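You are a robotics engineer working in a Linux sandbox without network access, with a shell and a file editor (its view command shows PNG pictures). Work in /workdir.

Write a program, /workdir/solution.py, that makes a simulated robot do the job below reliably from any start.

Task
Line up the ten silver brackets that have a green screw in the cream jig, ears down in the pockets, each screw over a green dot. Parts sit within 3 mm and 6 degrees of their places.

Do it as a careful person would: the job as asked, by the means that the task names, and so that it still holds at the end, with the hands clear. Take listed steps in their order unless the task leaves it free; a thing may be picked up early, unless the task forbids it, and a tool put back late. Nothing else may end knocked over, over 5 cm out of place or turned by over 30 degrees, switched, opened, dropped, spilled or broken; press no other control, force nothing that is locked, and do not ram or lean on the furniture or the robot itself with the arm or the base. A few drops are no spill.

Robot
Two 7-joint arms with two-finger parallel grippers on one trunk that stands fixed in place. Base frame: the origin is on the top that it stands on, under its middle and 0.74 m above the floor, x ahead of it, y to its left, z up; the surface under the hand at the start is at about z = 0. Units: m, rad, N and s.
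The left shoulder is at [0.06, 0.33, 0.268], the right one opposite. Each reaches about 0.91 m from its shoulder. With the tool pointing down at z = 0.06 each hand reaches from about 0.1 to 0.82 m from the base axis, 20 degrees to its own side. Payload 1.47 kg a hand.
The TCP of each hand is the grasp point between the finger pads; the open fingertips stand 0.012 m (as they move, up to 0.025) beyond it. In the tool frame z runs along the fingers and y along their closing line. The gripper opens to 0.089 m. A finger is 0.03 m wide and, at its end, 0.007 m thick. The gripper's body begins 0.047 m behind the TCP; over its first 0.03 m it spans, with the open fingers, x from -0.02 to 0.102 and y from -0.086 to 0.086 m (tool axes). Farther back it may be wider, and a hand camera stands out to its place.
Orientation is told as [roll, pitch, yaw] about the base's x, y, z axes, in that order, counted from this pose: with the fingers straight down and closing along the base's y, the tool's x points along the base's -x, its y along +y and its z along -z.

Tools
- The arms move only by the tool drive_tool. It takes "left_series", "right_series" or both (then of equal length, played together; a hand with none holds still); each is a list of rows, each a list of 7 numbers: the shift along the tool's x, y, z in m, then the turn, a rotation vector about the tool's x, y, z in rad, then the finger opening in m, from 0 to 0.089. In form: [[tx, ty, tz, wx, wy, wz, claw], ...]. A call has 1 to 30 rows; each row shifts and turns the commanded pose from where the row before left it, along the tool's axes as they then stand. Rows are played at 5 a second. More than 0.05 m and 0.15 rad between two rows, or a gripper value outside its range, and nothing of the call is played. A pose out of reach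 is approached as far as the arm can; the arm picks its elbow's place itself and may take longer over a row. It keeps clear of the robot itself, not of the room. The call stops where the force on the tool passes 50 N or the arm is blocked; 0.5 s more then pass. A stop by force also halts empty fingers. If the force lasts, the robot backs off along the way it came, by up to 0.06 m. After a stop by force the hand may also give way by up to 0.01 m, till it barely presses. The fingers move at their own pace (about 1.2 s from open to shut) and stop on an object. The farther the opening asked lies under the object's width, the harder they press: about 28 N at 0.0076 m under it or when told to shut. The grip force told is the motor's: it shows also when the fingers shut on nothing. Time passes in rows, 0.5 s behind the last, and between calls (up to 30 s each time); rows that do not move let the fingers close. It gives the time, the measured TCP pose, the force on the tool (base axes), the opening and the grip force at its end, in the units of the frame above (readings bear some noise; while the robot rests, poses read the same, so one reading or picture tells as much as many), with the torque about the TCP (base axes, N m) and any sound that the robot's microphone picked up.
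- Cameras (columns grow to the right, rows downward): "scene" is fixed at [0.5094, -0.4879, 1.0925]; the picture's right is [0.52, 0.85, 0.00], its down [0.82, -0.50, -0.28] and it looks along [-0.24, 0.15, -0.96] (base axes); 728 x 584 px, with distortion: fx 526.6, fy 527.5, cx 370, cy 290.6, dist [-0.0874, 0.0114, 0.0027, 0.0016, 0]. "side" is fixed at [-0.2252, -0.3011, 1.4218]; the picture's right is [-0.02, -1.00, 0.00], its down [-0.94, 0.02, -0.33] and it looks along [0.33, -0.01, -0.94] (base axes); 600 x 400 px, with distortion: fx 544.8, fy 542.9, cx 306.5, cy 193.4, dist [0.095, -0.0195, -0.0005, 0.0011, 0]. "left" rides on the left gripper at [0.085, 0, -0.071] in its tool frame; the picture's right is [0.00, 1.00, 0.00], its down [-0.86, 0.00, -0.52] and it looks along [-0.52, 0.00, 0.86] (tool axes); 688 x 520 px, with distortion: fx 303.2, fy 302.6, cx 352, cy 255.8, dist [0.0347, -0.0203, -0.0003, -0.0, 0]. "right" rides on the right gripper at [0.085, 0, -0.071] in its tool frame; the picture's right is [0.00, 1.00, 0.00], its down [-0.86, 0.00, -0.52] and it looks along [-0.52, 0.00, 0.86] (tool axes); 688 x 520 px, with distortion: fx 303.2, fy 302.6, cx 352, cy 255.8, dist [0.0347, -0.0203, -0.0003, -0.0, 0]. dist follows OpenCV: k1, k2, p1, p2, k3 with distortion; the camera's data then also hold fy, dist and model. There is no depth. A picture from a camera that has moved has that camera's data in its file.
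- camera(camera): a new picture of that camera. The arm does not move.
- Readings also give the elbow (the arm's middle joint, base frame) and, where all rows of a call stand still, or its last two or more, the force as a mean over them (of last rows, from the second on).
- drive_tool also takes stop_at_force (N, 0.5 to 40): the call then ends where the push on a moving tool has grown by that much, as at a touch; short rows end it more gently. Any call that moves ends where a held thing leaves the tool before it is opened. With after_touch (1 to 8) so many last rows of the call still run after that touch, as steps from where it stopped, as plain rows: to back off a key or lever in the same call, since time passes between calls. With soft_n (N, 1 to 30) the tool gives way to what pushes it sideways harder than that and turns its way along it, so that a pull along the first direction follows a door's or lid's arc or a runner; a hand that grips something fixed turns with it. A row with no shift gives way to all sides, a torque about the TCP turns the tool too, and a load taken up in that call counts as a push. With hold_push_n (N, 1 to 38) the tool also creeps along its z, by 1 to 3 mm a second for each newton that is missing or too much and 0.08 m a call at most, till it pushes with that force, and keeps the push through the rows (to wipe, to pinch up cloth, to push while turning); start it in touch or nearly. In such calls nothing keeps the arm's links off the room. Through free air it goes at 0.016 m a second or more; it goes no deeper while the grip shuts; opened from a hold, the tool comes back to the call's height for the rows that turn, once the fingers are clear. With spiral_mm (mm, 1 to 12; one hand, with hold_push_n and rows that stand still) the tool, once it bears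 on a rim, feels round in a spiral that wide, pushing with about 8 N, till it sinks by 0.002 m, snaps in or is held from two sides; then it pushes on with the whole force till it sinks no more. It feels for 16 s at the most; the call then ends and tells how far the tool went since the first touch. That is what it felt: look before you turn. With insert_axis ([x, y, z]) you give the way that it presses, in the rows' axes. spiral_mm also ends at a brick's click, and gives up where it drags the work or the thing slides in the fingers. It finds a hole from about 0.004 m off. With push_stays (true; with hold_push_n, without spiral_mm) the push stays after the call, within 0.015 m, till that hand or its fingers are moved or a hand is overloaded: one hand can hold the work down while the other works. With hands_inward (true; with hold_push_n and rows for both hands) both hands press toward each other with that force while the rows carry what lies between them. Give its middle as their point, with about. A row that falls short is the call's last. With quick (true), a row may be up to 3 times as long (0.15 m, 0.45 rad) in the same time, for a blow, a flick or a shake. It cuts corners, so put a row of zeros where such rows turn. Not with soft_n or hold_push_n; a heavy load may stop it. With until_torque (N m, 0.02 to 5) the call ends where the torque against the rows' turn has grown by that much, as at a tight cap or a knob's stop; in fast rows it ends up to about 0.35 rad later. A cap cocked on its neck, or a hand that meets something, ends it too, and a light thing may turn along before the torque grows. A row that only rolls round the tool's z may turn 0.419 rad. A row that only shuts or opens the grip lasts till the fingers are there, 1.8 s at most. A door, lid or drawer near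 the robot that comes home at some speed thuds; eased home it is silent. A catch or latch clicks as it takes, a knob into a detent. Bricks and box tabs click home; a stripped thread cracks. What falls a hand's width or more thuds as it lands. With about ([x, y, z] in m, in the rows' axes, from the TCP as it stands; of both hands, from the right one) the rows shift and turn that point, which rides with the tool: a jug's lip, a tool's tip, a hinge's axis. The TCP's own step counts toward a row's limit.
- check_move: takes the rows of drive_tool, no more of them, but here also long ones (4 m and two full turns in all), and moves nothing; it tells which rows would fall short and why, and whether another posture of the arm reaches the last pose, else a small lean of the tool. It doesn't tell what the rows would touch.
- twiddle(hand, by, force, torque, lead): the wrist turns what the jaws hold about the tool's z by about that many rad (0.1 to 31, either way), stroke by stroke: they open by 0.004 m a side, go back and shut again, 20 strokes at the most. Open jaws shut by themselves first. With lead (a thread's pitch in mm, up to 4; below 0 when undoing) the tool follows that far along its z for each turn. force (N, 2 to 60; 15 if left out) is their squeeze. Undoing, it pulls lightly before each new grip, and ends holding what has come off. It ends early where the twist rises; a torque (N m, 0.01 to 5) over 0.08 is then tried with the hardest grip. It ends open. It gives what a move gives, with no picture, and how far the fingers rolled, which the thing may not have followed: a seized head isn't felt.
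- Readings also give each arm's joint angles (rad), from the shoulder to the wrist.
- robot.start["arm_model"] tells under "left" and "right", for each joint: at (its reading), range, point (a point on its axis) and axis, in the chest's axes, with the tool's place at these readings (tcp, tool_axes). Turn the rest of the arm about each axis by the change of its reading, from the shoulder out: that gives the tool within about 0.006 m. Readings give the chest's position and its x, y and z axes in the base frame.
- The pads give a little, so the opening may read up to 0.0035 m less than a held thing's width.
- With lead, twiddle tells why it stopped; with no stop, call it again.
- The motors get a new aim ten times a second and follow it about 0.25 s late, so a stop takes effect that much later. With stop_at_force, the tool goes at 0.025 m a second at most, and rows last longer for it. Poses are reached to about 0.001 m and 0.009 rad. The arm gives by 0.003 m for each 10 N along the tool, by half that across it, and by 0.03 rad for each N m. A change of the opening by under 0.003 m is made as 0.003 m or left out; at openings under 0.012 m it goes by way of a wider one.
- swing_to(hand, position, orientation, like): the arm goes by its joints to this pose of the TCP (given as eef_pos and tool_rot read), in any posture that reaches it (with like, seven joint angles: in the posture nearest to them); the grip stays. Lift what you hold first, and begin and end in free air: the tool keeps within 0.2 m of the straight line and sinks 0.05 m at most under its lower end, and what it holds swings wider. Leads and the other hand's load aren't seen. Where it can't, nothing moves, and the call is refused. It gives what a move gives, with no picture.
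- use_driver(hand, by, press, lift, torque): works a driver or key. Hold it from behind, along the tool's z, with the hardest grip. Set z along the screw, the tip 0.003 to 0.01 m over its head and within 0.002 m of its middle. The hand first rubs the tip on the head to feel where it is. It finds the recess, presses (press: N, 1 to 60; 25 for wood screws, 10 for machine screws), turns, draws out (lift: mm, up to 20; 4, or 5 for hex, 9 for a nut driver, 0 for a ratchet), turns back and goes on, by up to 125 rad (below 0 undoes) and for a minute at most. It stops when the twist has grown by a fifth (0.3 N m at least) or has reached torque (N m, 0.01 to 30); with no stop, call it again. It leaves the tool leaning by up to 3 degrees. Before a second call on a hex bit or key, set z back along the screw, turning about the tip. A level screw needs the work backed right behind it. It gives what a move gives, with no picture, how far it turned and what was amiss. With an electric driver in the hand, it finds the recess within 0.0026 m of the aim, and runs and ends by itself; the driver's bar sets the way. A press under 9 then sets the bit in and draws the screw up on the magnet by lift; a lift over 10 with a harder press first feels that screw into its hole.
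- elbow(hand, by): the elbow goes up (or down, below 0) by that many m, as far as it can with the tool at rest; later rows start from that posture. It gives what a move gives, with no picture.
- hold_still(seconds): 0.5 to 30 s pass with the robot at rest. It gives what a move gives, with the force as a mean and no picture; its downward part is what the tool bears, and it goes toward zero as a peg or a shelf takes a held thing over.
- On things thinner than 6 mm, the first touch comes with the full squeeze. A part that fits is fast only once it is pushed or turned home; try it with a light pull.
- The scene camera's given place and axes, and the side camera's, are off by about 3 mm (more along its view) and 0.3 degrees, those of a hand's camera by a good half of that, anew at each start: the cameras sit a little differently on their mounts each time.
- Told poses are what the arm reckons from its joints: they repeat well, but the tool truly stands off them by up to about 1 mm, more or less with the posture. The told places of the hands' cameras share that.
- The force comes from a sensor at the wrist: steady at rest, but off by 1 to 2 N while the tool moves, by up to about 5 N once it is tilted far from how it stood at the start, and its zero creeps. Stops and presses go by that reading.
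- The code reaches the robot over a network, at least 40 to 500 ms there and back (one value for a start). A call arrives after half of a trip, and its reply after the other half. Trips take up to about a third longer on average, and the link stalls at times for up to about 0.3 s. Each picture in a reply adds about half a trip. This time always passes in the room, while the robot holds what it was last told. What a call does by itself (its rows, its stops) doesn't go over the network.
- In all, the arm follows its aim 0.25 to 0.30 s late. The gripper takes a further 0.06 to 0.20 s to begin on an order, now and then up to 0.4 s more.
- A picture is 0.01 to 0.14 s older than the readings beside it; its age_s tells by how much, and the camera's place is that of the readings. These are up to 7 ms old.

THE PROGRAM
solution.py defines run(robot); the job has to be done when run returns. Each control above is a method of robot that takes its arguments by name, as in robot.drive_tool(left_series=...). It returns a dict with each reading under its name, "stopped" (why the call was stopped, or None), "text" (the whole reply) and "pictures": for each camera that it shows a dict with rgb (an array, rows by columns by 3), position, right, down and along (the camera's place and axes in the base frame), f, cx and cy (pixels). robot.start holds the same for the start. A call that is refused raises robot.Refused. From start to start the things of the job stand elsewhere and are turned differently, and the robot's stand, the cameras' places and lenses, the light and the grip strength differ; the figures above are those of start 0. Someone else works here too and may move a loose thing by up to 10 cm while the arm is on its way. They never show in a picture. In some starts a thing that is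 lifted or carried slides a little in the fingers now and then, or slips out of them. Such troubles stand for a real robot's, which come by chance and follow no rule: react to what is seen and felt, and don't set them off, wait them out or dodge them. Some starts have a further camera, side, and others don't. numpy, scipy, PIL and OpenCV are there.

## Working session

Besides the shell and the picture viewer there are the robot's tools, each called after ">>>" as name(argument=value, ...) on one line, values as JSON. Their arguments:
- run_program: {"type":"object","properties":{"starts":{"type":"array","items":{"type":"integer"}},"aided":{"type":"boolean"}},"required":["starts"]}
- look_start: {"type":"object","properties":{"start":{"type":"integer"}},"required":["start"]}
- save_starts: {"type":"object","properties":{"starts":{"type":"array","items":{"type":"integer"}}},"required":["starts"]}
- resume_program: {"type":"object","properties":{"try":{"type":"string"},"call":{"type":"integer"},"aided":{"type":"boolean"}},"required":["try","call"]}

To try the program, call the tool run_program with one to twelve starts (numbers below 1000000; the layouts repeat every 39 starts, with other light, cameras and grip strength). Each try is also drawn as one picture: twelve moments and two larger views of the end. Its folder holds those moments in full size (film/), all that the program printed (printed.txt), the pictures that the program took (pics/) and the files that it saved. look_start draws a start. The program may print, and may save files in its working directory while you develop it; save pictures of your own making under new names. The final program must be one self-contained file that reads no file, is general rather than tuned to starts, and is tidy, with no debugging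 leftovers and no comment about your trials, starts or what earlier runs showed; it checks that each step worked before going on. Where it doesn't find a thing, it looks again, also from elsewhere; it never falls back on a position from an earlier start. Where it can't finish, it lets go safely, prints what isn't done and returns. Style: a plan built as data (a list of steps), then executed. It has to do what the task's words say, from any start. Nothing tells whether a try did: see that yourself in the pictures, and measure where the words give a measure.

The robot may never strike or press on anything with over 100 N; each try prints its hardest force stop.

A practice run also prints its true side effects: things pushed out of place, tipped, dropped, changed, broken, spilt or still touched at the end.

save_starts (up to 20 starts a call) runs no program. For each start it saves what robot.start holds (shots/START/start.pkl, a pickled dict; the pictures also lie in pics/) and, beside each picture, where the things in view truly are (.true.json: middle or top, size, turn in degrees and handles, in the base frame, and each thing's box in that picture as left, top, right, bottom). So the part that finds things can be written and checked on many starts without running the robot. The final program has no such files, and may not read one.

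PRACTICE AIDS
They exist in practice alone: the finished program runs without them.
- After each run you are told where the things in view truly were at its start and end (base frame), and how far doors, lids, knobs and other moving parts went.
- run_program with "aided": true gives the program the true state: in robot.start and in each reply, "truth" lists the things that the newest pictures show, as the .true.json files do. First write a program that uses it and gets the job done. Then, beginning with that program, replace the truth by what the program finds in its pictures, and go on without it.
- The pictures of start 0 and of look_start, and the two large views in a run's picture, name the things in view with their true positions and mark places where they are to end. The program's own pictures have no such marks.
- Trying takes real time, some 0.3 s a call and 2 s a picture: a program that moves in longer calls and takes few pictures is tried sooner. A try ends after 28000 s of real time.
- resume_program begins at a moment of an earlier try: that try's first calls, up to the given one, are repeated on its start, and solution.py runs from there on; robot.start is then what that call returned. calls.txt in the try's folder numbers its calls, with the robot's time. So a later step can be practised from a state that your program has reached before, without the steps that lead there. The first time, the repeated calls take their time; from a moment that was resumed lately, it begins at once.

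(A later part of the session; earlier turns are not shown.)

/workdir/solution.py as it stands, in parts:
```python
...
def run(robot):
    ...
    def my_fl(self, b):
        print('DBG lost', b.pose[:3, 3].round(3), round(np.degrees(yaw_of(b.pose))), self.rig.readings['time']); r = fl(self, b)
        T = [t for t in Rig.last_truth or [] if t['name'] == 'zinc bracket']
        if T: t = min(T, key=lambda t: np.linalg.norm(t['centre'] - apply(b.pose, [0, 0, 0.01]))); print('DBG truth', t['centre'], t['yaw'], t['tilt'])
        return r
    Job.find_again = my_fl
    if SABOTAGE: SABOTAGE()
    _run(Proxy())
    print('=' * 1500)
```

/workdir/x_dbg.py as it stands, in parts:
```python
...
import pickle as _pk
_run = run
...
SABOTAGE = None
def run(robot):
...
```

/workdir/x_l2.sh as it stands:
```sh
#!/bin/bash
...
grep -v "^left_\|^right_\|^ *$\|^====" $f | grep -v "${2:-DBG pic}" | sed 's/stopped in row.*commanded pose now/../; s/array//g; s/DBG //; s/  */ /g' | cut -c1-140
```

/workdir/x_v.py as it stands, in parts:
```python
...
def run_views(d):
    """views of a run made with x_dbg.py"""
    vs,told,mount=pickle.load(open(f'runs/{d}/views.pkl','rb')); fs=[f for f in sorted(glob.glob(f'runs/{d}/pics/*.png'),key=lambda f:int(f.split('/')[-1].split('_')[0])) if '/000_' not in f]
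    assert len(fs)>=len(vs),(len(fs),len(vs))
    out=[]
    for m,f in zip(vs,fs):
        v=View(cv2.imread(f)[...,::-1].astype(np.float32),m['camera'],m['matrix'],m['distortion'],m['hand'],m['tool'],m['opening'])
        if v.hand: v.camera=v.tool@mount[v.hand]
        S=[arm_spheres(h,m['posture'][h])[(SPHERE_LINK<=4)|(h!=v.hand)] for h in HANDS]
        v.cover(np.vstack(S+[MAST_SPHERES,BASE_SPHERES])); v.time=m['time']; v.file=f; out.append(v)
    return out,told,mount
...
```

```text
============================================================================================================================================================================================================================================================================================================================================================================================================================================================================================================================================================================================================================================================================================================================================================================================================================================================================================================================================================================================================================================================================================================================================================================================================================================================================================================================================================================================================================================================================================================================================================

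start 107: the program ran to its end; ended at 474 s after 325 calls; force stops 0; side effects: none; picture: runs/018_start107/film.png
truly, at the start (base frame, m): zinc bracket middle [0.161, 0.054, 0.01], turned -96.0 degrees; zinc bracket middle [0.176, 0.315, 0.01], turned 76.0 degrees; zinc bracket middle [0.343, 0.358, 0.01], turned -149.0 degrees; zinc bracket middle [0.463, 0.273, 0.01], turned -179.0 degrees; zinc bracket middle [0.424, -0.007, 0.01], turned 108.0 degrees; zinc bracket middle [0.2, -0.318, 0.01], turned -11.0 degrees; zinc bracket middle [0.443, -0.18, 0.01], turned 1.0 degrees; zinc bracket middle [0.61, -0.382, 0.01], turned 64.0 degrees; zinc bracket middle [0.447, -0.345, 0.01], turned -160.0 degrees; zinc bracket middle [0.144, -0.126, 0.01], turned -64.0 degrees; bare zinc bracket middle [0.455, -0.257, 0.01], turned 171.0 degrees; bare zinc bracket middle [0.455, 0.158, 0.01], turned 3.0 degrees; leaflet middle [0.634, -0.024, 0.133], turned -89.0 degrees
truly, at the end (base frame, m): zinc bracket middle [0.299, 0.174, 0.018], turned 0.0 degrees; zinc bracket middle [0.299, 0.094, 0.018], turned 0.0 degrees; zinc bracket middle [0.299, 0.054, 0.018], turned 0.0 degrees; zinc bracket middle [0.3, 0.132, 0.018], turned 0.0 degrees; zinc bracket middle [0.3, -0.187, 0.018], turned -1.0 degrees; zinc bracket middle [0.299, -0.066, 0.018], turned 0.0 degrees; zinc bracket middle [0.299, -0.107, 0.018], turned 0.0 degrees; zinc bracket middle [0.3, 0.014, 0.018], turned -1.0 degrees; zinc bracket middle [0.299, -0.026, 0.018], turned 0.0 degrees; zinc bracket middle [0.3, -0.147, 0.018], turned 0.0 degrees
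 right 5 0.066 [0. 0. 1.] -15.0 1.5 [ 0.615 -0.386] [0.3   0.014 0.008] [ 0.  0. -0.]
DBG pic 42 418.7
DBG hover 0.82 [ 6.108e-01 -3.826e-01  4.000e-04] 64.3 0.0052 0.01 True
DBG grip -0.0 0.0672 26.0 [-0.5, 0.2, 0.3]
DBG pic 43 435.1
DBG held 0.6 [-0.3  0.   0.6] [-0. -0.  0.]
DBG down 0.0001 False [-1.2, -0.4, 2.5] 0.0672
DBG pic 44 444.8
DBG seat 0.71 [0.4 0.4 0.5] 0.004 0.89
DBG pic 45 451.1
DBG seat 0.88 [ 1.1 -0.7 -0. ] 0.011 0.93
DBG seat 0.92 [ 0.4 -0.9 -0.1] 0.004 0.9
DBG seat 0.86 [ 0.2 -1.1  0.1] 0.003 0.21
DBG seat 0.77 [0.  0.2 0.4] 0.001 0.01
DBG seat 0.65 [-0.9 -0.8  1.3] 0.01 0.91
DBG seat 0.0 [0. 0. 0.] 0.0 1.09
DBG pic 46 455.6
DBG seat 0.91 [0.4 0.3 0.2] 0.008 0.93
DBG seat 0.87 [ 0.1  0.7 -0.1] 0.003 0.93
DBG seat 0.0 [0. 0. 0.] 0.0 0.02
DBG pic 47 459.3
DBG seat 0.88 [-0.3  0.5 -0.3] 0.001 0.92
DBG seat 0.9 [ 0.1 -0.8  0.2] 0.004 -0.06
DBG seat 0.0 [0. 0. 0.] 0.0 -0.03
DBG pic 48 462.9
DBG seat 0.88 [-0.7  0.5 -0.2] 0.0 0.92
All ten brackets lie in their pockets.
=========================================================================================================================================================================================================================================================================================================================================================================================================================================================================================================================================================================================================================================================================================================================================================================================================================================================================================================================================================================================================================================================================================================================================================================================================================================================================================================================================================================================================================================================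===================================================================================================

start 108: the program ran to its end; ended at 617 s after 382 calls; force stops 0; side effects: none; picture: runs/018_start108/film.png
truly, at the start (base frame, m): zinc bracket middle [0.218, 0.151, 0.01], turned -82.0 degrees; zinc bracket middle [0.326, 0.217, 0.01], turned -27.0 degrees; zinc bracket middle [0.464, 0.171, 0.01], turned 176.0 degrees; zinc bracket middle [0.32, 0.098, 0.01], turned 134.0 degrees; zinc bracket middle [0.105, 0.09, 0.01], turned 43.0 degrees; zinc bracket middle [0.399, -0.24, 0.01], turned -22.0 degrees; zinc bracket middle [0.045, -0.188, 0.01], turned -83.0 degrees; zinc bracket middle [0.564, -0.499, 0.01], turned 82.0 degrees; zinc bracket middle [0.381, -0.502, 0.01], turned -102.0 degrees; zinc bracket middle [0.084, -0.444, 0.01], turned 97.0 degrees; leaflet middle [0.581, -0.105, 0.133], turned -91.0 degrees; bare zinc bracket middle [0.405, 0.008, 0.01], turned 3.0 degrees; bare zinc bracket middle [0.405, -0.407, 0.01], turned 171.0 degrees; socket face middle [0.255, 0.293, 0.009], turned 5.0 degrees
truly, at the end (base frame, m): zinc bracket middle [0.25, -0.056, 0.018], turned 0.0 degrees; zinc bracket middle [0.249, -0.096, 0.018], turned 0.0 degrees; zinc bracket middle [0.249, -0.136, 0.018], turned 0.0 degrees; zinc bracket middle [0.249, 0.023, 0.018], turned 0.0 degrees; zinc bracket middle [0.251, -0.017, 0.018], turned 0.0 degrees; zinc bracket middle [0.25, -0.336, 0.018], turned 0.0 degrees; zinc bracket middle [0.25, -0.297, 0.018], turned 1.0 degrees; zinc bracket middle [0.25, -0.176, 0.018], turned 0.0 degrees; zinc bracket middle [0.25, -0.257, 0.018], turned 0.0 degrees; zinc bracket middle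 [0.25, -0.216, 0.018], turned 0.0 degrees; tinned contact middle [0.23, 0.383, 0.015], turned 0.0 degrees; socket face middle [0.255, 0.293, 0.009], turned 5.0 degrees; tinned contact middle [0.23, 0.413, 0.015], turned 0.0 degrees; brass contact middle [0.23, 0.443, 0.015], turned 0.0 degrees
 0.1  0.2 -0. ] 0.002 0.95
DBG 541.1 left 5 0.066 [0. 0. 1.] 0.0 1.2 [0.464 0.171] [ 0.25  -0.136  0.008] [0. 0. 0.]
DBG pic 45 553.1
DBG hover 0.91 [0.4636 0.171  0.0007] 176.0 0.0008 0.01 True
DBG grip -0.001 0.0672 26.1 [0.4, -0.2, 0.3]
DBG pic 46 571.5
DBG held 0.72 [-0.6  0.1 -0.3] [-0. -0.  0.]
DBG down 0.0005 False [0.7, 0.0, -0.1] 0.0672
DBG pic 47 581.5
DBG seat 0.81 [-0.3  0.2 -0.1] 0.003 0.94
DBG pic 48 585.5
DBG seat 0.62 [-0.3  1.5  1.1] 0.001 1.0
DBG seat 0.72 [-0.2  0.6  0.9] 0.001 0.95
DBG seat 0.8 [-0.1  0.3  0.1] 0.002 0.94
DBG seat 0.81 [ 1.3 -0.2  0.5] 0.001 0.96
DBG seat 0.88 [ 0.  -0.5  0.3] 0.004 0.94
DBG pic 49 592.4
DBG seat 0.0 [0. 0. 0.] 0.0 -0.01
DBG seat 0.9 [-0.2  0.3  0. ] 0.001 0.97
DBG seat 0.91 [-0.2  0.2  0.2] 0.004 0.96
DBG pic 50 597.6
DBG seat 0.0 [0. 0. 0.] 0.0 -0.01
DBG seat 0.89 [-0.6 -0.4  0.5] 0.012 0.98
DBG seat 0.89 [-0.  -0.3  0.5] 0.006 0.95
DBG pic 51 609.6
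DBG seat 0.96 [-0.   0.3  0.4] 0.005 0.96
All ten brackets lie in their pockets.
============================================================================================================================================================================================================================================================================================================================================================================================================================================================================================================================================================================================================================================================================================================================================================================================================================================================================================================================================================================================================================================================================================================================================================================================================================================================================================================================================================================================================================================================================================================================================================

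start 109: the program ran to its end; ended at 537 s after 385 calls; force stops 0; side effects: none; picture: runs/018_start109/film.png
truly, at the start (base frame, m): zinc bracket middle [0.065, 0.178, 0.01], turned -104.0 degrees; zinc bracket middle [0.143, 0.142, 0.01], turned -105.0 degrees; zinc bracket middle [0.229, 0.148, 0.01], turned 105.0 degrees; zinc bracket middle [0.397, -0.151, 0.01], turned -172.0 degrees; zinc bracket middle [0.391, 0.191, 0.01], turned 164.0 degrees; zinc bracket middle [0.416, -0.234, 0.01], turned -4.0 degrees; zinc bracket middle [0.414, -0.323, 0.01], turned -7.0 degrees; zinc bracket middle [0.483, -0.508, 0.01], turned -121.0 degrees; zinc bracket middle [0.091, -0.148, 0.01], turned -120.0 degrees; zinc bracket middle [0.17, -0.492, 0.01], turned -79.0 degrees; leaflet middle [0.589, -0.157, 0.133], turned -90.0 degrees; bare zinc bracket middle [0.405, 0.008, 0.01], turned 3.0 degrees; bare zinc bracket middle [0.405, -0.407, 0.01], turned 171.0 degrees; socket face middle [0.255, 0.293, 0.009], turned 5.0 degrees; wall plate middle [0.38, 0.408, 0.021], turned -90.0 degrees; tinned contact middle [0.23, 0.383, 0.015], turned 0.0 degrees
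truly, at the end (base frame, m): zinc bracket middle [0.25, -0.057, 0.018], turned 0.0 degrees; zinc bracket middle [0.249, -0.097, 0.018], turned 0.0 degrees; zinc bracket middle [0.249, 0.024, 0.018], turned 0.0 degrees; zinc bracket middle [0.249, -0.336, 0.018], turned 0.0 degrees; zinc bracket middle [0.25, -0.017, 0.018], turned 0.0 degrees; zinc bracket middle [0.25, -0.257, 0.018], turned 0.0 degrees; zinc bracket middle [0.25, -0.216, 0.018], turned 0.0 degrees; zinc bracket middle [0.25, -0.136, 0.018], turned 0.0 degrees; zinc bracket middle [0.25, -0.297, 0.018], turned 0.0 degrees; zinc bracket middle [0.249, -0.176, 0.018], turned 0.0 degrees; tinned contact middle [0.23, 0.383, 0.015], turned 0.0 degrees; socket face middle [0.255, 0.293, 0.009], turned 5.0 degrees; tinned contact middle [0.23, 0.413, 0.015], turned 0.0 degrees; brass contact middle [0.23, 0.443, 0.015], turned 0.0 degrees
52 484.1
DBG 484.1 left 6 0.066 [0. 0. 1.] 0.0 1.3 [0.152 0.056] [ 0.25  -0.097  0.008] [0. 0. 0.]
DBG pic 53 494.2
DBG hover 0.88 [0.1513 0.0562 0.0004] -104.7 0.001 0.0 True
DBG grip -0.0007 0.0672 27.6 [-0.6, 0.9, 2.1]
DBG pic 54 506.6
DBG held 0.77 [-0.5  0.  -0. ] [-0. -0.  0.]
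DBG down 0.0009 False [2.1, 0.3, 0.3] 0.0672
DBG pic 55 515.2
DBG seat 0.77 [-0.8  0.1  0.1] 0.002 0.96
DBG pic 56 520.4
DBG seat 0.0 [0. 0. 0.] 0.0 0.17
DBG seat 0.51 [0.6 0.8 1.3] 0.025 0.94
DBG seat 0.71 [-0.4 -0.5 -0.1] 0.001 0.97
DBG seat 0.82 [ 0.  -0.3 -0.4] 0.004 0.99
DBG seat 0.89 [-0.  -0.9  0. ] 0.004 0.99
DBG seat 0.88 [-0.5 -0.2 -0.1] 0.007 0.97
DBG pic 57 524.5
DBG seat 0.0 [0. 0. 0.] 0.0 0.14
DBG seat 0.56 [-0.2 -0.9  0.2] 0.025 0.95
DBG seat 0.68 [-0.4 -0.4 -0.4] 0.004 0.97
DBG seat 0.8 [-0.2  0.5 -0.4] 0.001 0.99
DBG seat 0.9 [-1.   0.3 -0.1] 0.003 0.98
DBG seat 0.87 [-0.6  0.6  0.2] 0.0 0.96
DBG pic 58 529.6
DBG seat 0.94 [-1.   0.6  0.1] 0.005 0.98
All ten brackets lie in their pockets.
============================================================================================================================================================================================================================================================================================================================================================================================================================================================================================================================================================================================================================================================================================================================================================================================================================================================================================================================================================================================================================================================================================================================================================================================================================================================================================================================================================================================================================================================================================================================================================

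start 110: the program ran to its end; ended at 486 s after 351 calls; force stops 0; side effects: none; picture: runs/018_start110/film.png
truly, at the start (base frame, m): zinc bracket middle [0.579, 0.424, 0.01], turned 24.0 degrees; zinc bracket middle [0.417, 0.426, 0.01], turned -29.0 degrees; zinc bracket middle [0.175, 0.255, 0.01], turned -59.0 degrees; zinc bracket middle [0.343, 0.318, 0.01], turned -92.0 degrees; zinc bracket middle [0.489, 0.011, 0.01], turned -74.0 degrees; zinc bracket middle [0.404, -0.101, 0.01], turned -110.0 degrees; zinc bracket middle [0.442, -0.36, 0.01], turned -18.0 degrees; zinc bracket middle [0.178, -0.421, 0.01], turned -13.0 degrees; zinc bracket middle [0.307, -0.465, 0.01], turned -75.0 degrees; zinc bracket middle [0.244, -0.333, 0.01], turned 16.0 degrees; bare zinc bracket middle [0.455, -0.257, 0.01], turned 171.0 degrees; bare zinc bracket middle [0.455, 0.158, 0.01], turned 3.0 degrees; leaflet middle [0.645, -0.017, 0.133], turned -91.0 degrees; socket face middle [0.305, 0.443, 0.009], turned 5.0 degrees; wall plate middle [0.43, 0.558, 0.021], turned -90.0 degrees
truly, at the end (base frame, m): zinc bracket middle [0.299, 0.013, 0.018], turned 0.0 degrees; zinc bracket middle [0.3, 0.054, 0.018], turned 0.0 degrees; zinc bracket middle [0.3, 0.134, 0.018], turned 0.0 degrees; zinc bracket middle [0.3, 0.093, 0.018], turned 0.0 degrees; zinc bracket middle [0.3, 0.174, 0.018], turned 0.0 degrees; zinc bracket middle [0.3, -0.186, 0.018], turned 0.0 degrees; zinc bracket middle [0.299, -0.106, 0.018], turned 0.0 degrees; zinc bracket middle [0.301, -0.067, 0.018], turned 0.0 degrees; zinc bracket middle [0.3, -0.027, 0.018], turned 0.0 degrees; zinc bracket middle [0.3, -0.147, 0.018], turned 0.0 degrees
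.3   -0.027  0.008] [ 0.  0. -0.]
DBG pic 46 436.5
DBG hover 0.7 [ 0.3075 -0.4652  0.0012] -75.1 0.0013 0.0 True
DBG grip -0.0002 0.0113 22.7 [-0.4, 0.2, 0.1]
DBG pic 47 449.3
DBG held 0.71 [-0.7 -0.   1.1] [ 0. -0.  0.]
DBG down 0.0008 False [-0.2, 0.4, 0.1] 0.0113
DBG pic 48 459.1
DBG seat 0.8 [ 0.3 -0.1 -0.6] 0.011 0.87
DBG pic 49 462.1
DBG seat 0.89 [0.7 0.7 0.1] 0.0 0.88
DBG seat 0.9 [ 0.8 -0.2  1.1] 0.001 0.88
DBG seat 0.86 [0.4 0.8 0.5] 0.005 0.24
DBG seat 0.82 [ 2.9  1.7 -1. ] 0.005 -0.02
DBG pic 50 465.8
DBG seat 0.95 [ 1.6 -0.1  0.2] 0.005 0.87
DBG seat 0.89 [ 0.1 -0.1  0.6] 0.009 0.88
DBG seat 0.0 [ 0. -0.  0.] 0.0 0.05
DBG pic 51 469.3
DBG seat 0.94 [-0.1 -0.3  0.6] 0.005 0.86
DBG seat 0.89 [0.1 0.3 0.8] 0.006 -0.08
DBG seat 0.0 [0. 0. 0.] 0.0 -0.05
DBG pic 52 472.8
DBG seat 0.93 [-0.1  0.3  0.5] 0.003 0.85
DBG seat 0.88 [0.1 0.6 0.4] 0.003 0.5
DBG seat 0.0 [0. 0. 0.] 0.0 0.0
DBG pic 53 475.7
DBG seat 0.94 [-0.1  0.3  0.5] 0.004 0.88
All ten brackets lie in their pockets.
=========================================================================================================================================================================================================================================================================================================================================================================================================================================================================================================================================================================================================================================================================================================================================================================================================================================================================================================================================================================================================================================================================================================================================================================================================================================================================================================================================================================================================================================================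===================================================================================================

start 111: the program ran to its end; ended at 642 s after 384 calls; force stops 0; side effects: none; picture: runs/018_start111/film.png
truly, at the start (base frame, m): zinc bracket middle [0.105, -0.081, 0.01], turned -162.0 degrees; zinc bracket middle [0.359, 0.196, 0.01], turned 53.0 degrees; zinc bracket middle [0.118, 0.02, 0.01], turned 123.0 degrees; zinc bracket middle [0.449, 0.287, 0.01], turned 86.0 degrees; zinc bracket middle [0.459, -0.071, 0.01], turned -163.0 degrees; zinc bracket middle [0.139, -0.181, 0.01], turned -158.0 degrees; zinc bracket middle [0.635, -0.463, 0.01], turned -86.0 degrees; zinc bracket middle [0.44, -0.532, 0.01], turned 85.0 degrees; zinc bracket middle [0.347, -0.488, 0.01], turned -24.0 degrees; zinc bracket middle [0.207, -0.477, 0.01], turned 101.0 degrees; bare zinc bracket middle [0.455, 0.058, 0.01], turned 3.0 degrees; bare zinc bracket middle [0.455, -0.357, 0.01], turned 171.0 degrees; leaflet middle [0.65, -0.151, 0.133], turned -90.0 degrees
truly, at the end (base frame, m): zinc bracket middle [0.3, -0.206, 0.018], turned 0.0 degrees; zinc bracket middle [0.3, 0.033, 0.018], turned 0.0 degrees; zinc bracket middle [0.3, 0.072, 0.018], turned 0.0 degrees; zinc bracket middle [0.299, -0.006, 0.018], turned 0.0 degrees; zinc bracket middle [0.3, -0.286, 0.018], turned 0.0 degrees; zinc bracket middle [0.3, -0.246, 0.018], turned 0.0 degrees; zinc bracket middle [0.3, -0.086, 0.018], turned 0.0 degrees; zinc bracket middle [0.3, -0.127, 0.018], turned 0.0 degrees; zinc bracket middle [0.299, -0.167, 0.018], turned 0.0 degrees; zinc bracket middle [0.299, -0.047, 0.018], turned 0.0 degrees; socket face middle [0.305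, 0.343, 0.009], turned 5.0 degrees
c 50 553.0
DBG pic 51 564.4
DBG 564.4 right 6 0.066 [0. 0. 1.] 15.0 2.6 [ 0.12  -0.485] [ 0.3   -0.046  0.008] [ 0.  0. -0.]
DBG pic 52 572.4
DBG hover 0.92 [ 0.1195 -0.485   0.0008] 104.7 0.001 0.0 True
DBG grip -0.0007 0.0671 26.4 [0.2, -0.5, 0.4]
DBG pic 53 593.8
DBG held 0.62 [-0.6 -0.1  0.1] [ 0. -0. -0.]
DBG down -0.0 False [0.5, -0.5, -0.2] 0.0671
DBG pic 54 604.2
DBG seat 0.64 [-0.4 -0.1  0.1] 0.001 1.0
DBG pic 55 611.7
DBG seat 0.87 [0.  0.7 0.4] 0.001 0.99
DBG seat 0.94 [0.1 0.6 0.4] 0.0 0.26
DBG seat 0.92 [0.4 0.6 0.9] 0.004 0.01
DBG seat 0.85 [-0.8 -0.7  0.7] 0.0 0.0
DBG pic 56 617.2
DBG seat 0.87 [-0.3 -0.7 -0.1] 0.007 0.91
DBG seat 0.9 [-1.2 -0.2 -1.6] 0.007 0.79
DBG seat 0.9 [-0.7  0.1 -1.5] 0.004 0.0
DBG seat 0.73 [-1.7  1.7 -2.1] 0.013 0.0
DBG pic 57 621.8
DBG seat 0.85 [-1.1 -0.1 -0. ] 0.007 1.0
DBG seat 0.91 [-0.8 -0.9  0.4] 0.003 0.0
DBG seat 0.0 [-0.  0.  0.] 0.0 0.0
DBG pic 58 631.7
DBG seat 0.91 [-0.2 -1.   0.5] 0.003 0.93
All ten brackets lie in their pockets.
=====================================================================================================================================================================================================================================================================================================================================================================================================================================================================================================================================================================================================================================================================================================================================================================================================================================================================================================================================================================================================================================================================================================================================================================================================================================================================================================================================================================================================================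=======================================================================================================================================

start 112: the program ran to its end; ended at 435 s after 321 calls; force stops 0; side effects: none; picture: runs/018_start112/film.png
truly, at the start (base frame, m): zinc bracket middle [0.176, 0.14, 0.01], turned -67.0 degrees; zinc bracket middle [0.273, 0.096, 0.01], turned 63.0 degrees; zinc bracket middle [0.526, 0.212, 0.01], turned 104.0 degrees; zinc bracket middle [0.459, 0.084, 0.01], turned -176.0 degrees; zinc bracket middle [0.442, -0.252, 0.01], turned 92.0 degrees; zinc bracket middle [0.159, -0.408, 0.01], turned 123.0 degrees; zinc bracket middle [0.469, -0.353, 0.01], turned -13.0 degrees; zinc bracket middle [0.324, -0.485, 0.01], turned -162.0 degrees; zinc bracket middle [0.153, -0.553, 0.01], turned 43.0 degrees; zinc bracket middle [0.546, -0.59, 0.01], turned -153.0 degrees; bare zinc bracket middle [0.455, -0.042, 0.01], turned 3.0 degrees; leaflet middle [0.639, -0.207, 0.133], turned -90.0 degrees; bare zinc bracket middle [0.455, -0.457, 0.01], turned 171.0 degrees; socket face middle [0.305, 0.243, 0.009], turned 5.0 degrees; wall plate middle [0.43, 0.358, 0.021], turned -90.0 degrees
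truly, at the end (base frame, m): zinc bracket middle [0.3, -0.108, 0.018], turned 0.0 degrees; zinc bracket middle [0.3, -0.026, 0.018], turned 0.0 degrees; zinc bracket middle [0.3, -0.147, 0.018], turned 0.0 degrees; zinc bracket middle [0.3, -0.067, 0.018], turned 0.0 degrees; zinc bracket middle [0.3, -0.388, 0.018], turned 0.0 degrees; zinc bracket middle [0.3, -0.306, 0.018], turned 0.0 degrees; zinc bracket middle [0.299, -0.347, 0.018], turned 0.0 degrees; zinc bracket middle [0.299, -0.267, 0.018], turned 0.0 degrees; zinc bracket middle [0.3, -0.226, 0.018], turned 0.0 degrees; zinc bracket middle [0.3, -0.187, 0.018], turned 0.0 degrees; tinned contact middle [0.28, 0.333, 0.015], turned 0.0 degrees; tinned contact middle [0.28, 0.363, 0.015], turned 0.0 degrees; brass contact middle [0.28, 0.393, 0.015], turned 0.0 degrees

DBG 383.1 left 6 0.066 [0. 0. 1.] 0.0 0.7 [0.523 0.215] [ 0.3   -0.147  0.009] [0. 0. 0.]
DBG pic 41 388.5
DBG hover 0.94 [0.5272 0.212  0.0019] 103.9 0.0051 0.0 True
DBG grip -0.0001 0.0672 26.7 [0.0, 0.1, 0.1]
DBG pic 42 400.5
DBG held 0.74 [-0.7  0.2  0.3] [ 0. -0.  0.]
DBG down 0.0003 False [-0.6, 0.1, 2.3] 0.0672
DBG pic 43 408.7
DBG seat 0.87 [ 0.5 -0.5  0.9] 0.001 0.01
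DBG pic 44 414.5
DBG seat 0.0 [0. 0. 0.] 0.0 0.02
DBG seat 0.61 [ 0.9 -2.9  1.2] 0.015 0.98
DBG seat 0.75 [ 1.1 -1.5 -0.2] 0.003 0.98
DBG seat 0.87 [ 0.7 -1.2  0.4] 0.001 0.99
DBG seat 0.91 [ 0.9 -1.9  1.2] 0.003 0.99
DBG seat 0.92 [ 0.8 -0.9  0.7] 0.005 1.0
DBG pic 45 419.4
DBG seat 0.0 [ 0. -0.  0.] 0.0 -0.0
DBG seat 0.93 [-0.2 -1.   1.8] 0.003 1.0
DBG seat 0.93 [ 0.  -1.3  1.7] 0.004 0.99
DBG pic 46 427.4
DBG seat 0.75 [ 0.2 -0.4  2.7] 0.003 -0.01
DBG seat 0.77 [-0.6 -0.7  1.7] 0.001 0.99
DBG seat 0.92 [-1.1 -0.6  0.2] 0.004 0.98
DBG seat 0.9 [-0.8 -1.2  1.4] 0.002 0.91
All ten brackets lie in their pockets.
============================================================================================================================================================================================================================================================================================================================================================================================================================================================================================================================================================================================================================================================================================================================================================================================================================================================================================================================================================================================================================================================================================================================================================================================================================================================================================================================================================================================================================================================================================================================================================

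start 113: the program ran to its end; ended at 572 s after 353 calls; force stops 0; side effects: none; picture: runs/018_start113/film.png
truly, at the start (base frame, m): zinc bracket middle [0.134, 0.166, 0.01], turned 29.0 degrees; zinc bracket middle [-0.009, 0.207, 0.01], turned 55.0 degrees; zinc bracket middle [0.578, 0.259, 0.01], turned 19.0 degrees; zinc bracket middle [0.365, 0.194, 0.01], turned 179.0 degrees; zinc bracket middle [0.305, 0.313, 0.01], turned 7.0 degrees; zinc bracket middle [0.387, -0.2, 0.01], turned -98.0 degrees; zinc bracket middle [0.398, -0.007, 0.01], turned -71.0 degrees; zinc bracket middle [0.293, -0.473, 0.01], turned -173.0 degrees; zinc bracket middle [0.273, -0.378, 0.01], turned -131.0 degrees; zinc bracket middle [0.084, -0.192, 0.01], turned 74.0 degrees; leaflet middle [0.585, -0.078, 0.133], turned -88.0 degrees; bare zinc bracket middle [0.405, 0.108, 0.01], turned 3.0 degrees; socket face middle [0.255, 0.393, 0.009], turned 5.0 degrees; wall plate middle [0.38, 0.508, 0.021], turned -90.0 degrees; bare zinc bracket middle [0.405, -0.307, 0.01], turned 171.0 degrees; tinned contact middle [0.23, 0.483, 0.015], turned 0.0 degrees
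truly, at the end (base frame, m): zinc bracket middle [0.251, 0.123, 0.018], turned 0.0 degrees; zinc bracket middle [0.25, 0.043, 0.018], turned 0.0 degrees; zinc bracket middle [0.25, -0.037, 0.018], turned 0.0 degrees; zinc bracket middle [0.25, 0.083, 0.018], turned 0.0 degrees; zinc bracket middle [0.25, 0.002, 0.018], turned 0.0 degrees; zinc bracket middle [0.249, -0.197, 0.018], turned 0.0 degrees; zinc bracket middle [0.25, -0.237, 0.018], turned 0.0 degrees; zinc bracket middle [0.25, -0.078, 0.018], turned 0.0 degrees; zinc bracket middle [0.249, -0.117, 0.018], turned 0.0 degrees; zinc bracket middle [0.25, -0.157, 0.018], turned 0.0 degrees; socket face middle [0.255, 0.393, 0.009], turned 5.0 degrees
  0.  -0.1] [0. 0. 0.]
DBG down -0.0 False [0.4, 0.2, 0.5] 0.0677
DBG pic 45 518.5
DBG seat 0.84 [-0.5 -0.1  0.1] 0.004 0.0
DBG 518.5 right 4 0.066 [0. 0. 1.] -15.0 1.3 [ 0.293 -0.473] [ 0.249 -0.077  0.008] [0. 0. 0.]
DBG pic 46 526.2
DBG hover 0.9 [ 2.931e-01 -4.728e-01  2.000e-04] -172.9 0.0004 0.0 True
DBG grip -0.0 0.0677 26.3 [0.6, 0.1, 0.9]
DBG pic 47 542.0
DBG held 0.68 [0.3 0.  5.2] [-0.  0. -0.]
DBG down 0.0008 False [-0.2, 2.0, 0.2] 0.0672
DBG pic 48 551.6
DBG seat 0.72 [ 0.3 -0.4  0.1] 0.004 0.01
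DBG pic 49 555.6
DBG seat 0.92 [ 0.1  0.1 -0.4] 0.006 0.97
DBG seat 0.93 [-0.1  0.2  0. ] 0.003 0.39
DBG seat 0.9 [ 0.2 -0.3  0.5] 0.004 0.04
DBG seat 0.81 [-0.7 -0.2  0.7] 0.003 0.02
DBG seat 0.7 [-0.3 -1.3  0.9] 0.003 0.02
DBG pic 50 560.6
DBG seat 0.85 [ 0.2 -0.2 -0.2] 0.003 0.97
DBG seat 0.88 [ 0.3 -0.8  0.1] 0.001 0.76
DBG seat 0.85 [0.5 0.  0.1] 0.003 0.09
DBG seat 0.82 [-0.2  0.6 -0.2] 0.006 0.01
DBG seat 0.69 [ 1.   0.6 -0.1] 0.0 0.9
All ten brackets lie in their pockets.
============================================================================================================================================================================================================================================================================================================================================================================================================================================================================================================================================================================================================================================================================================================================================================================================================================================================================================================================================================================================================================================================================================================================================================================================================================================================================================================================================================================================================================================================================================================================================================

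start 114: the program ran to its end; ended at 490 s after 344 calls; force stops 0; side effects: none; picture: runs/018_start114/film.png
truly, at the start (base frame, m): zinc bracket middle [0.095, 0.18, 0.01], turned 36.0 degrees; zinc bracket middle [0.114, 0.087, 0.01], turned 177.0 degrees; zinc bracket middle [0.373, 0.135, 0.01], turned -27.0 degrees; zinc bracket middle [0.336, 0.055, 0.01], turned -176.0 degrees; zinc bracket middle [0.358, -0.106, 0.01], turned -5.0 degrees; zinc bracket middle [0.366, -0.235, 0.01], turned -60.0 degrees; zinc bracket middle [0.355, -0.354, 0.01], turned 8.0 degrees; zinc bracket middle [0.341, -0.545, 0.01], turned -36.0 degrees; zinc bracket middle [0.221, -0.568, 0.01], turned -101.0 degrees; zinc bracket middle [-0.002, -0.464, 0.01], turned -161.0 degrees; bare zinc bracket middle [0.355, -0.042, 0.01], turned 3.0 degrees; leaflet middle [0.536, -0.306, 0.133], turned -91.0 degrees; bare zinc bracket middle [0.355, -0.457, 0.01], turned 171.0 degrees
truly, at the end (base frame, m): zinc bracket middle [0.201, -0.146, 0.018], turned 0.0 degrees; zinc bracket middle [0.2, -0.068, 0.018], turned 0.0 degrees; zinc bracket middle [0.2, -0.107, 0.018], turned 0.0 degrees; zinc bracket middle [0.2, -0.028, 0.018], turned 0.0 degrees; zinc bracket middle [0.2, -0.347, 0.018], turned 0.0 degrees; zinc bracket middle [0.2, -0.386, 0.018], turned 0.0 degrees; zinc bracket middle [0.199, -0.307, 0.018], turned 0.0 degrees; zinc bracket middle [0.199, -0.186, 0.018], turned 0.0 degrees; zinc bracket middle [0.2, -0.227, 0.018], turned 0.0 degrees; zinc bracket middle [0.2, -0.267, 0.018], turned 0.0 degrees; socket face middle [0.205, 0.243, 0.009], turned 5.0 degrees; wall plate middle [0.33, 0.358, 0.021], turned -90.0 degrees

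DBG 416.5 left 6 0.0116 [0. 0. 1.] 15.0 4.2 [0.094 0.18 ] [ 0.2   -0.147  0.009] [0. 0. 0.]
DBG pic 41 433.5
DBG hover 0.91 [0.0945 0.1797 0.0009] 35.8 0.0009 0.0 True
DBG grip -0.0002 0.0112 21.9 [-0.4, 0.3, -0.8]
DBG pic 42 448.8
DBG held 0.99 [0.4 0.2 0.6] [-0.  0. -0.]
DBG down 0.0002 False [-0.9, -0.8, -0.5] 0.0112
DBG pic 43 457.9
DBG seat 0.93 [ 1.2  0.7 -0.3] 0.007 1.0
DBG pic 44 461.9
DBG seat 0.57 [-0.6  1.9  2.3] 0.011 1.0
DBG seat 0.74 [ 1.2 -0.1  0.1] 0.008 1.0
DBG seat 0.79 [ 0.4 -0.8  0.2] 0.004 1.0
DBG seat 0.75 [ 0.5 -1.3  0.2] 0.003 1.0
DBG seat 0.82 [-0.2 -1.6  0.2] 0.0 1.0
DBG pic 45 467.0
DBG seat 0.0 [0. 0. 0.] 0.0 0.8
DBG seat 0.89 [ 0.5 -1.2  0.1] 0.001 1.0
DBG seat 0.88 [-0.6  0.2  0.1] 0.001 1.0
DBG pic 46 472.7
DBG seat 0.0 [0. 0. 0.] 0.0 0.0
DBG seat 0.85 [-0.9 -0.9 -0.3] 0.0 1.0
DBG seat 0.93 [-0.1 -1.   0.1] 0.004 1.0
DBG pic 47 483.8
DBG seat 0.89 [-0.5 -0.1  0.1] 0.001 1.0
DBG seat 0.94 [ 0.1 -0.4  0.1] 0.002 1.0
All ten brackets lie in their pockets.
==========================================================================================================================================================================================================================================================================================================================================================================================================================================================================================================================================================================================================================================================================================================================================================================================================================================================================================================================================================================================================================================================================================================================================================================================================================================================================================================================================================================================================================================================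==================================================================================================

start 115: the program ran to its end; ended at 554 s after 323 calls; force stops 0; side effects: none; picture: runs/018_start115/film.png
truly, at the start (base frame, m): zinc bracket middle [0.193, -0.145, 0.01], turned 90.0 degrees; zinc bracket middle [0.083, 0.101, 0.01], turned -64.0 degrees; zinc bracket middle [0.265, 0.094, 0.01], turned 149.0 degrees; zinc bracket middle [0.465, 0.209, 0.01], turned 174.0 degrees; zinc bracket middle [0.519, 0.061, 0.01], turned -18.0 degrees; zinc bracket middle [0.169, -0.38, 0.01], turned 55.0 degrees; zinc bracket middle [0.451, -0.26, 0.01], turned 77.0 degrees; zinc bracket middle [0.589, -0.571, 0.01], turned 124.0 degrees; zinc bracket middle [0.275, -0.525, 0.01], turned -174.0 degrees; zinc bracket middle [0.233, -0.619, 0.01], turned 137.0 degrees; bare zinc bracket middle [0.455, -0.042, 0.01], turned 3.0 degrees; leaflet middle [0.643, -0.228, 0.133], turned -91.0 degrees; socket face middle [0.305, 0.243, 0.009], turned 5.0 degrees
truly, at the end (base frame, m): zinc bracket middle [0.299, -0.386, 0.018], turned 0.0 degrees; zinc bracket middle [0.3, -0.106, 0.018], turned 0.0 degrees; zinc bracket middle [0.3, -0.026, 0.018], turned 0.0 degrees; zinc bracket middle [0.3, -0.146, 0.018], turned 0.0 degrees; zinc bracket middle [0.299, -0.067, 0.018], turned 0.0 degrees; zinc bracket middle [0.3, -0.307, 0.018], turned 0.0 degrees; zinc bracket middle [0.299, -0.347, 0.018], turned 0.0 degrees; zinc bracket middle [0.299, -0.187, 0.018], turned 0.0 degrees; zinc bracket middle [0.3, -0.267, 0.018], turned 0.0 degrees; zinc bracket middle [0.3, -0.227, 0.018], turned 0.0 degrees; tinned contact middle [0.28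, 0.333, 0.015], turned 0.0 degrees; tinned contact middle [0.28, 0.363, 0.015], turned 0.0 degrees; brass contact middle [0.28, 0.393, 0.015], turned 0.0 degrees
False [0.7, -0.6, -0.3] 0.0672
DBG pic 43 488.2
DBG seat 0.7 [0.4 0.8 0.3] 0.0 0.91
DBG 488.2 left 6 0.066 [0. 0. 1.] 0.0 1.0 [0.464 0.208] [ 0.299 -0.147  0.008] [ 0.  0. -0.]
DBG pic 44 496.3
DBG hover 0.92 [4.647e-01 2.083e-01 4.000e-04] 174.1 0.001 0.0 True
DBG grip -0.0004 0.0672 27.3 [0.4, -0.5, 0.3]
DBG pic 45 513.2
DBG held 0.78 [-0.5  0.   0.2] [0. 0. 0.]
DBG down -0.0001 False [0.5, -0.7, -0.5] 0.0672
DBG pic 46 523.8
DBG seat 0.8 [0.  0.6 0. ] 0.003 0.9
DBG pic 47 527.9
DBG seat 0.66 [-0.3  1.2  1.4] 0.002 1.0
DBG seat 0.74 [0.1 0.5 0.6] 0.0 0.91
DBG seat 0.82 [0.5 0.2 0.2] 0.002 0.91
DBG seat 0.93 [-0.2 -0.6  0.1] 0.009 0.92
DBG seat 0.93 [0.2 0.5 0.2] 0.003 0.91
DBG pic 48 536.0
DBG seat 0.0 [0. 0. 0.] 0.0 -0.01
DBG seat 0.91 [ 0.3 -0.3 -0.4] 0.001 0.93
DBG seat 0.91 [ 0.5 -0.6 -0.1] 0.007 0.92
DBG pic 49 545.8
DBG seat 0.77 [-0.4  0.7 -0.2] 0.004 0.93
DBG seat 0.85 [ 0.  -0.4 -1. ] 0.0 0.92
DBG seat 0.93 [ 0.5 -0.4 -0.2] 0.002 0.93
All ten brackets lie in their pockets.
======================================================================================================================================================================================================================================================================================================================================================================================================================================================================================================================================================================================================================================================================================================================================================================================================================================================================================================================================================================================================================================================================================================================================================================================================================================================================================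======================================================================================================================================================================================================================================================================
```

```bash
cd /workdir; cp -r src /tmp/src_018
python3 - <<'EOF'
s=open('x_dbg.py').read()
s=s.replace("    print('=' * 1500)\n","")
s=s.replace("_run = run\n","""_run = run
import builtins as _b
def print(*a):
    with open('dbg.txt', 'a') as f: _b.print(*a, file=f)
    if not str(a[0]).startswith('DBG'): _b.print(*a)
""")
open('x_dbg.py','w').write(s)
open('x_l2.sh','w').write('''#!/bin/bash
f=runs/$1/dbg.txt; [ -f $f ] || f=runs/$1/printed.txt
grep -v "^left_\\|^right_\\|^ *$\\|^====" $f | grep -v "${2:-DBG pic}" | sed 's/stopped in row.*commanded pose now/../; s/array//g; s/DBG //; s/  */ /g' | cut -c1-140
''')
open('x_ev.sh','w').write('''#!/bin/bash
# non-routine events and extreme values of a batch
for d in runs/$1_*; do n=$(basename $d); ./x_l2.sh $n "DBG pic\\|DBG seat\\|DBG hover\\|DBG grip\\|DBG held\\|DBG down\\|DBG drv stop\\|^DBG [0-9]\\|All ten" | sed "s/^/${n#*start}: /"; done
for k in hover held down grip; do echo -n "$k: "; for d in runs/$1_*; do ./x_l2.sh $(basename $d) | grep "^$k" | awk -v n=${d#*start} '{print $2"("n")"}'; done | sort -g | awk '{a[NR]=$1} END{print NR, a[1],a[2],a[3],a[4],"..",a[NR-2],a[NR-1],a[NR]}'; done
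''')
EOF
chmod +x x_ev.sh; ./x_ev.sh 018
```

```text
106: seat bracket 5 of 10: the fingers ended 0.000 m short of the bracket and 0.057 m apart
106: seat bracket 5 of 10: the bracket is no longer where it was seen
108: seat bracket 5 of 10: the fingers ended -0.000 m short of the bracket and 0.056 m apart
108: seat bracket 5 of 10: the bracket is no longer where it was seen
109: swing right True [ 1.94 0.84 -1.88 2.82 -2.11 -0.97 -2.06] [ 1.69 0.78 -1.9 2.82 -2.16 -0.93 -2.65] [ 1.7 0.75 -1.92 2.82 -2.18 -0.9 -2.62] 
109: seat bracket 2 of 10: the bracket left the fingers on the way
109: lost [ 0.25 -0.297 0.046] 0 163.8
109: found 3 0.71 (([ 0.251 , -0.2611, 0.0225]), ([-15., 0., -2.]))
109: swing left True [-0.19 -0.91 0.29 2.19 -0.43 1.44 -0. ] [-0.39 -0.87 0.58 2.3 -0.86 0.84 -0.03] [ 0.16 -0.67 0.32 2.26 -1.2 1.19 0.16] 0.108
109: seat bracket 8 of 10: the bracket is no longer where it was seen
hover: 123 0.7(110) 0.72(113) 0.74(111) 0.75(110) .. 0.95(106) 0.95(109) 0.99(108)
held: 124 0.58(106) 0.58(110) 0.6(107) 0.6(110) .. 0.98(114) 0.99(113) 0.99(114)
down: 124 -0.0005(103) -0.0003(107) -0.0003(111) -0.0002(103) .. 0.0058(110) 0.0069(110) 0.012(103)
grip: 123 -0.0014(111) -0.0012(112) -0.0012(113) -0.0011(113) .. 0.0011(107) 0.0011(107) 0.0012(114)
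```

```bash
cd /workdir && ls && cat build.sh && wc -l src/* && grep -n "count" src/h_jig.py
```

```text
build.sh
carve.py
common.py
ds.pkl
edge_rec.npy
feas.py
hull.pkl
kin0.py
lay.py
lib.py
nulls.py
pics
probe_an.py
runs
shots
showhull.py
solution.py
src
start0
t.png
v
x_c2.py
x_carry.py
x_ch.py
x_choose.py
x_cmp.py
x_dbg.py
x_dd.py
x_det.py
x_drop.py
x_drop2.py
x_ds.py
x_e2.py
x_e3.py
x_e4.py
x_ev.sh
x_exp.py
x_l2.sh
x_log.py
x_m1.py
x_m2.py
x_probe.py
x_r2.py
x_r3.py
x_r4.py
x_r5.py
x_r6.py
x_room.py
x_run1.py
x_s1.py
x_s2.py
x_s3.py
x_s4.py
x_s5.py
x_s6.py
x_s7.py
x_shape.py
x_t.py
x_tab.py
x_turn.py
x_v.py
x_z.py
xlib.py
#!/bin/bash
cd /workdir; cat src/[a-y]_*.py > lib.py
if [ -n "$1" ]; then cat lib.py $1 > solution.py; else grep -v '^ *print("DBG' lib.py > solution.py; fi
python3 -c "import ast;ast.parse(open('solution.py').read())"
   31 src/a_head.py
  167 src/b_kin.py
   91 src/c_body.py
  135 src/d_view.py
   80 src/e_room.py
  142 src/f_paths.py
   88 src/g_rig.py
  111 src/h_jig.py
  175 src/i_bracket.py
   95 src/j_search.py
  100 src/m_mover.py
  149 src/n_grips.py
  440 src/p_job.py
   47 src/x_plan.py
 1851 total
21:    count, labels, boxes, _ = cv2.connectedComponentsWithStats((view.greenness > 0.5).astype(np.uint8))
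```

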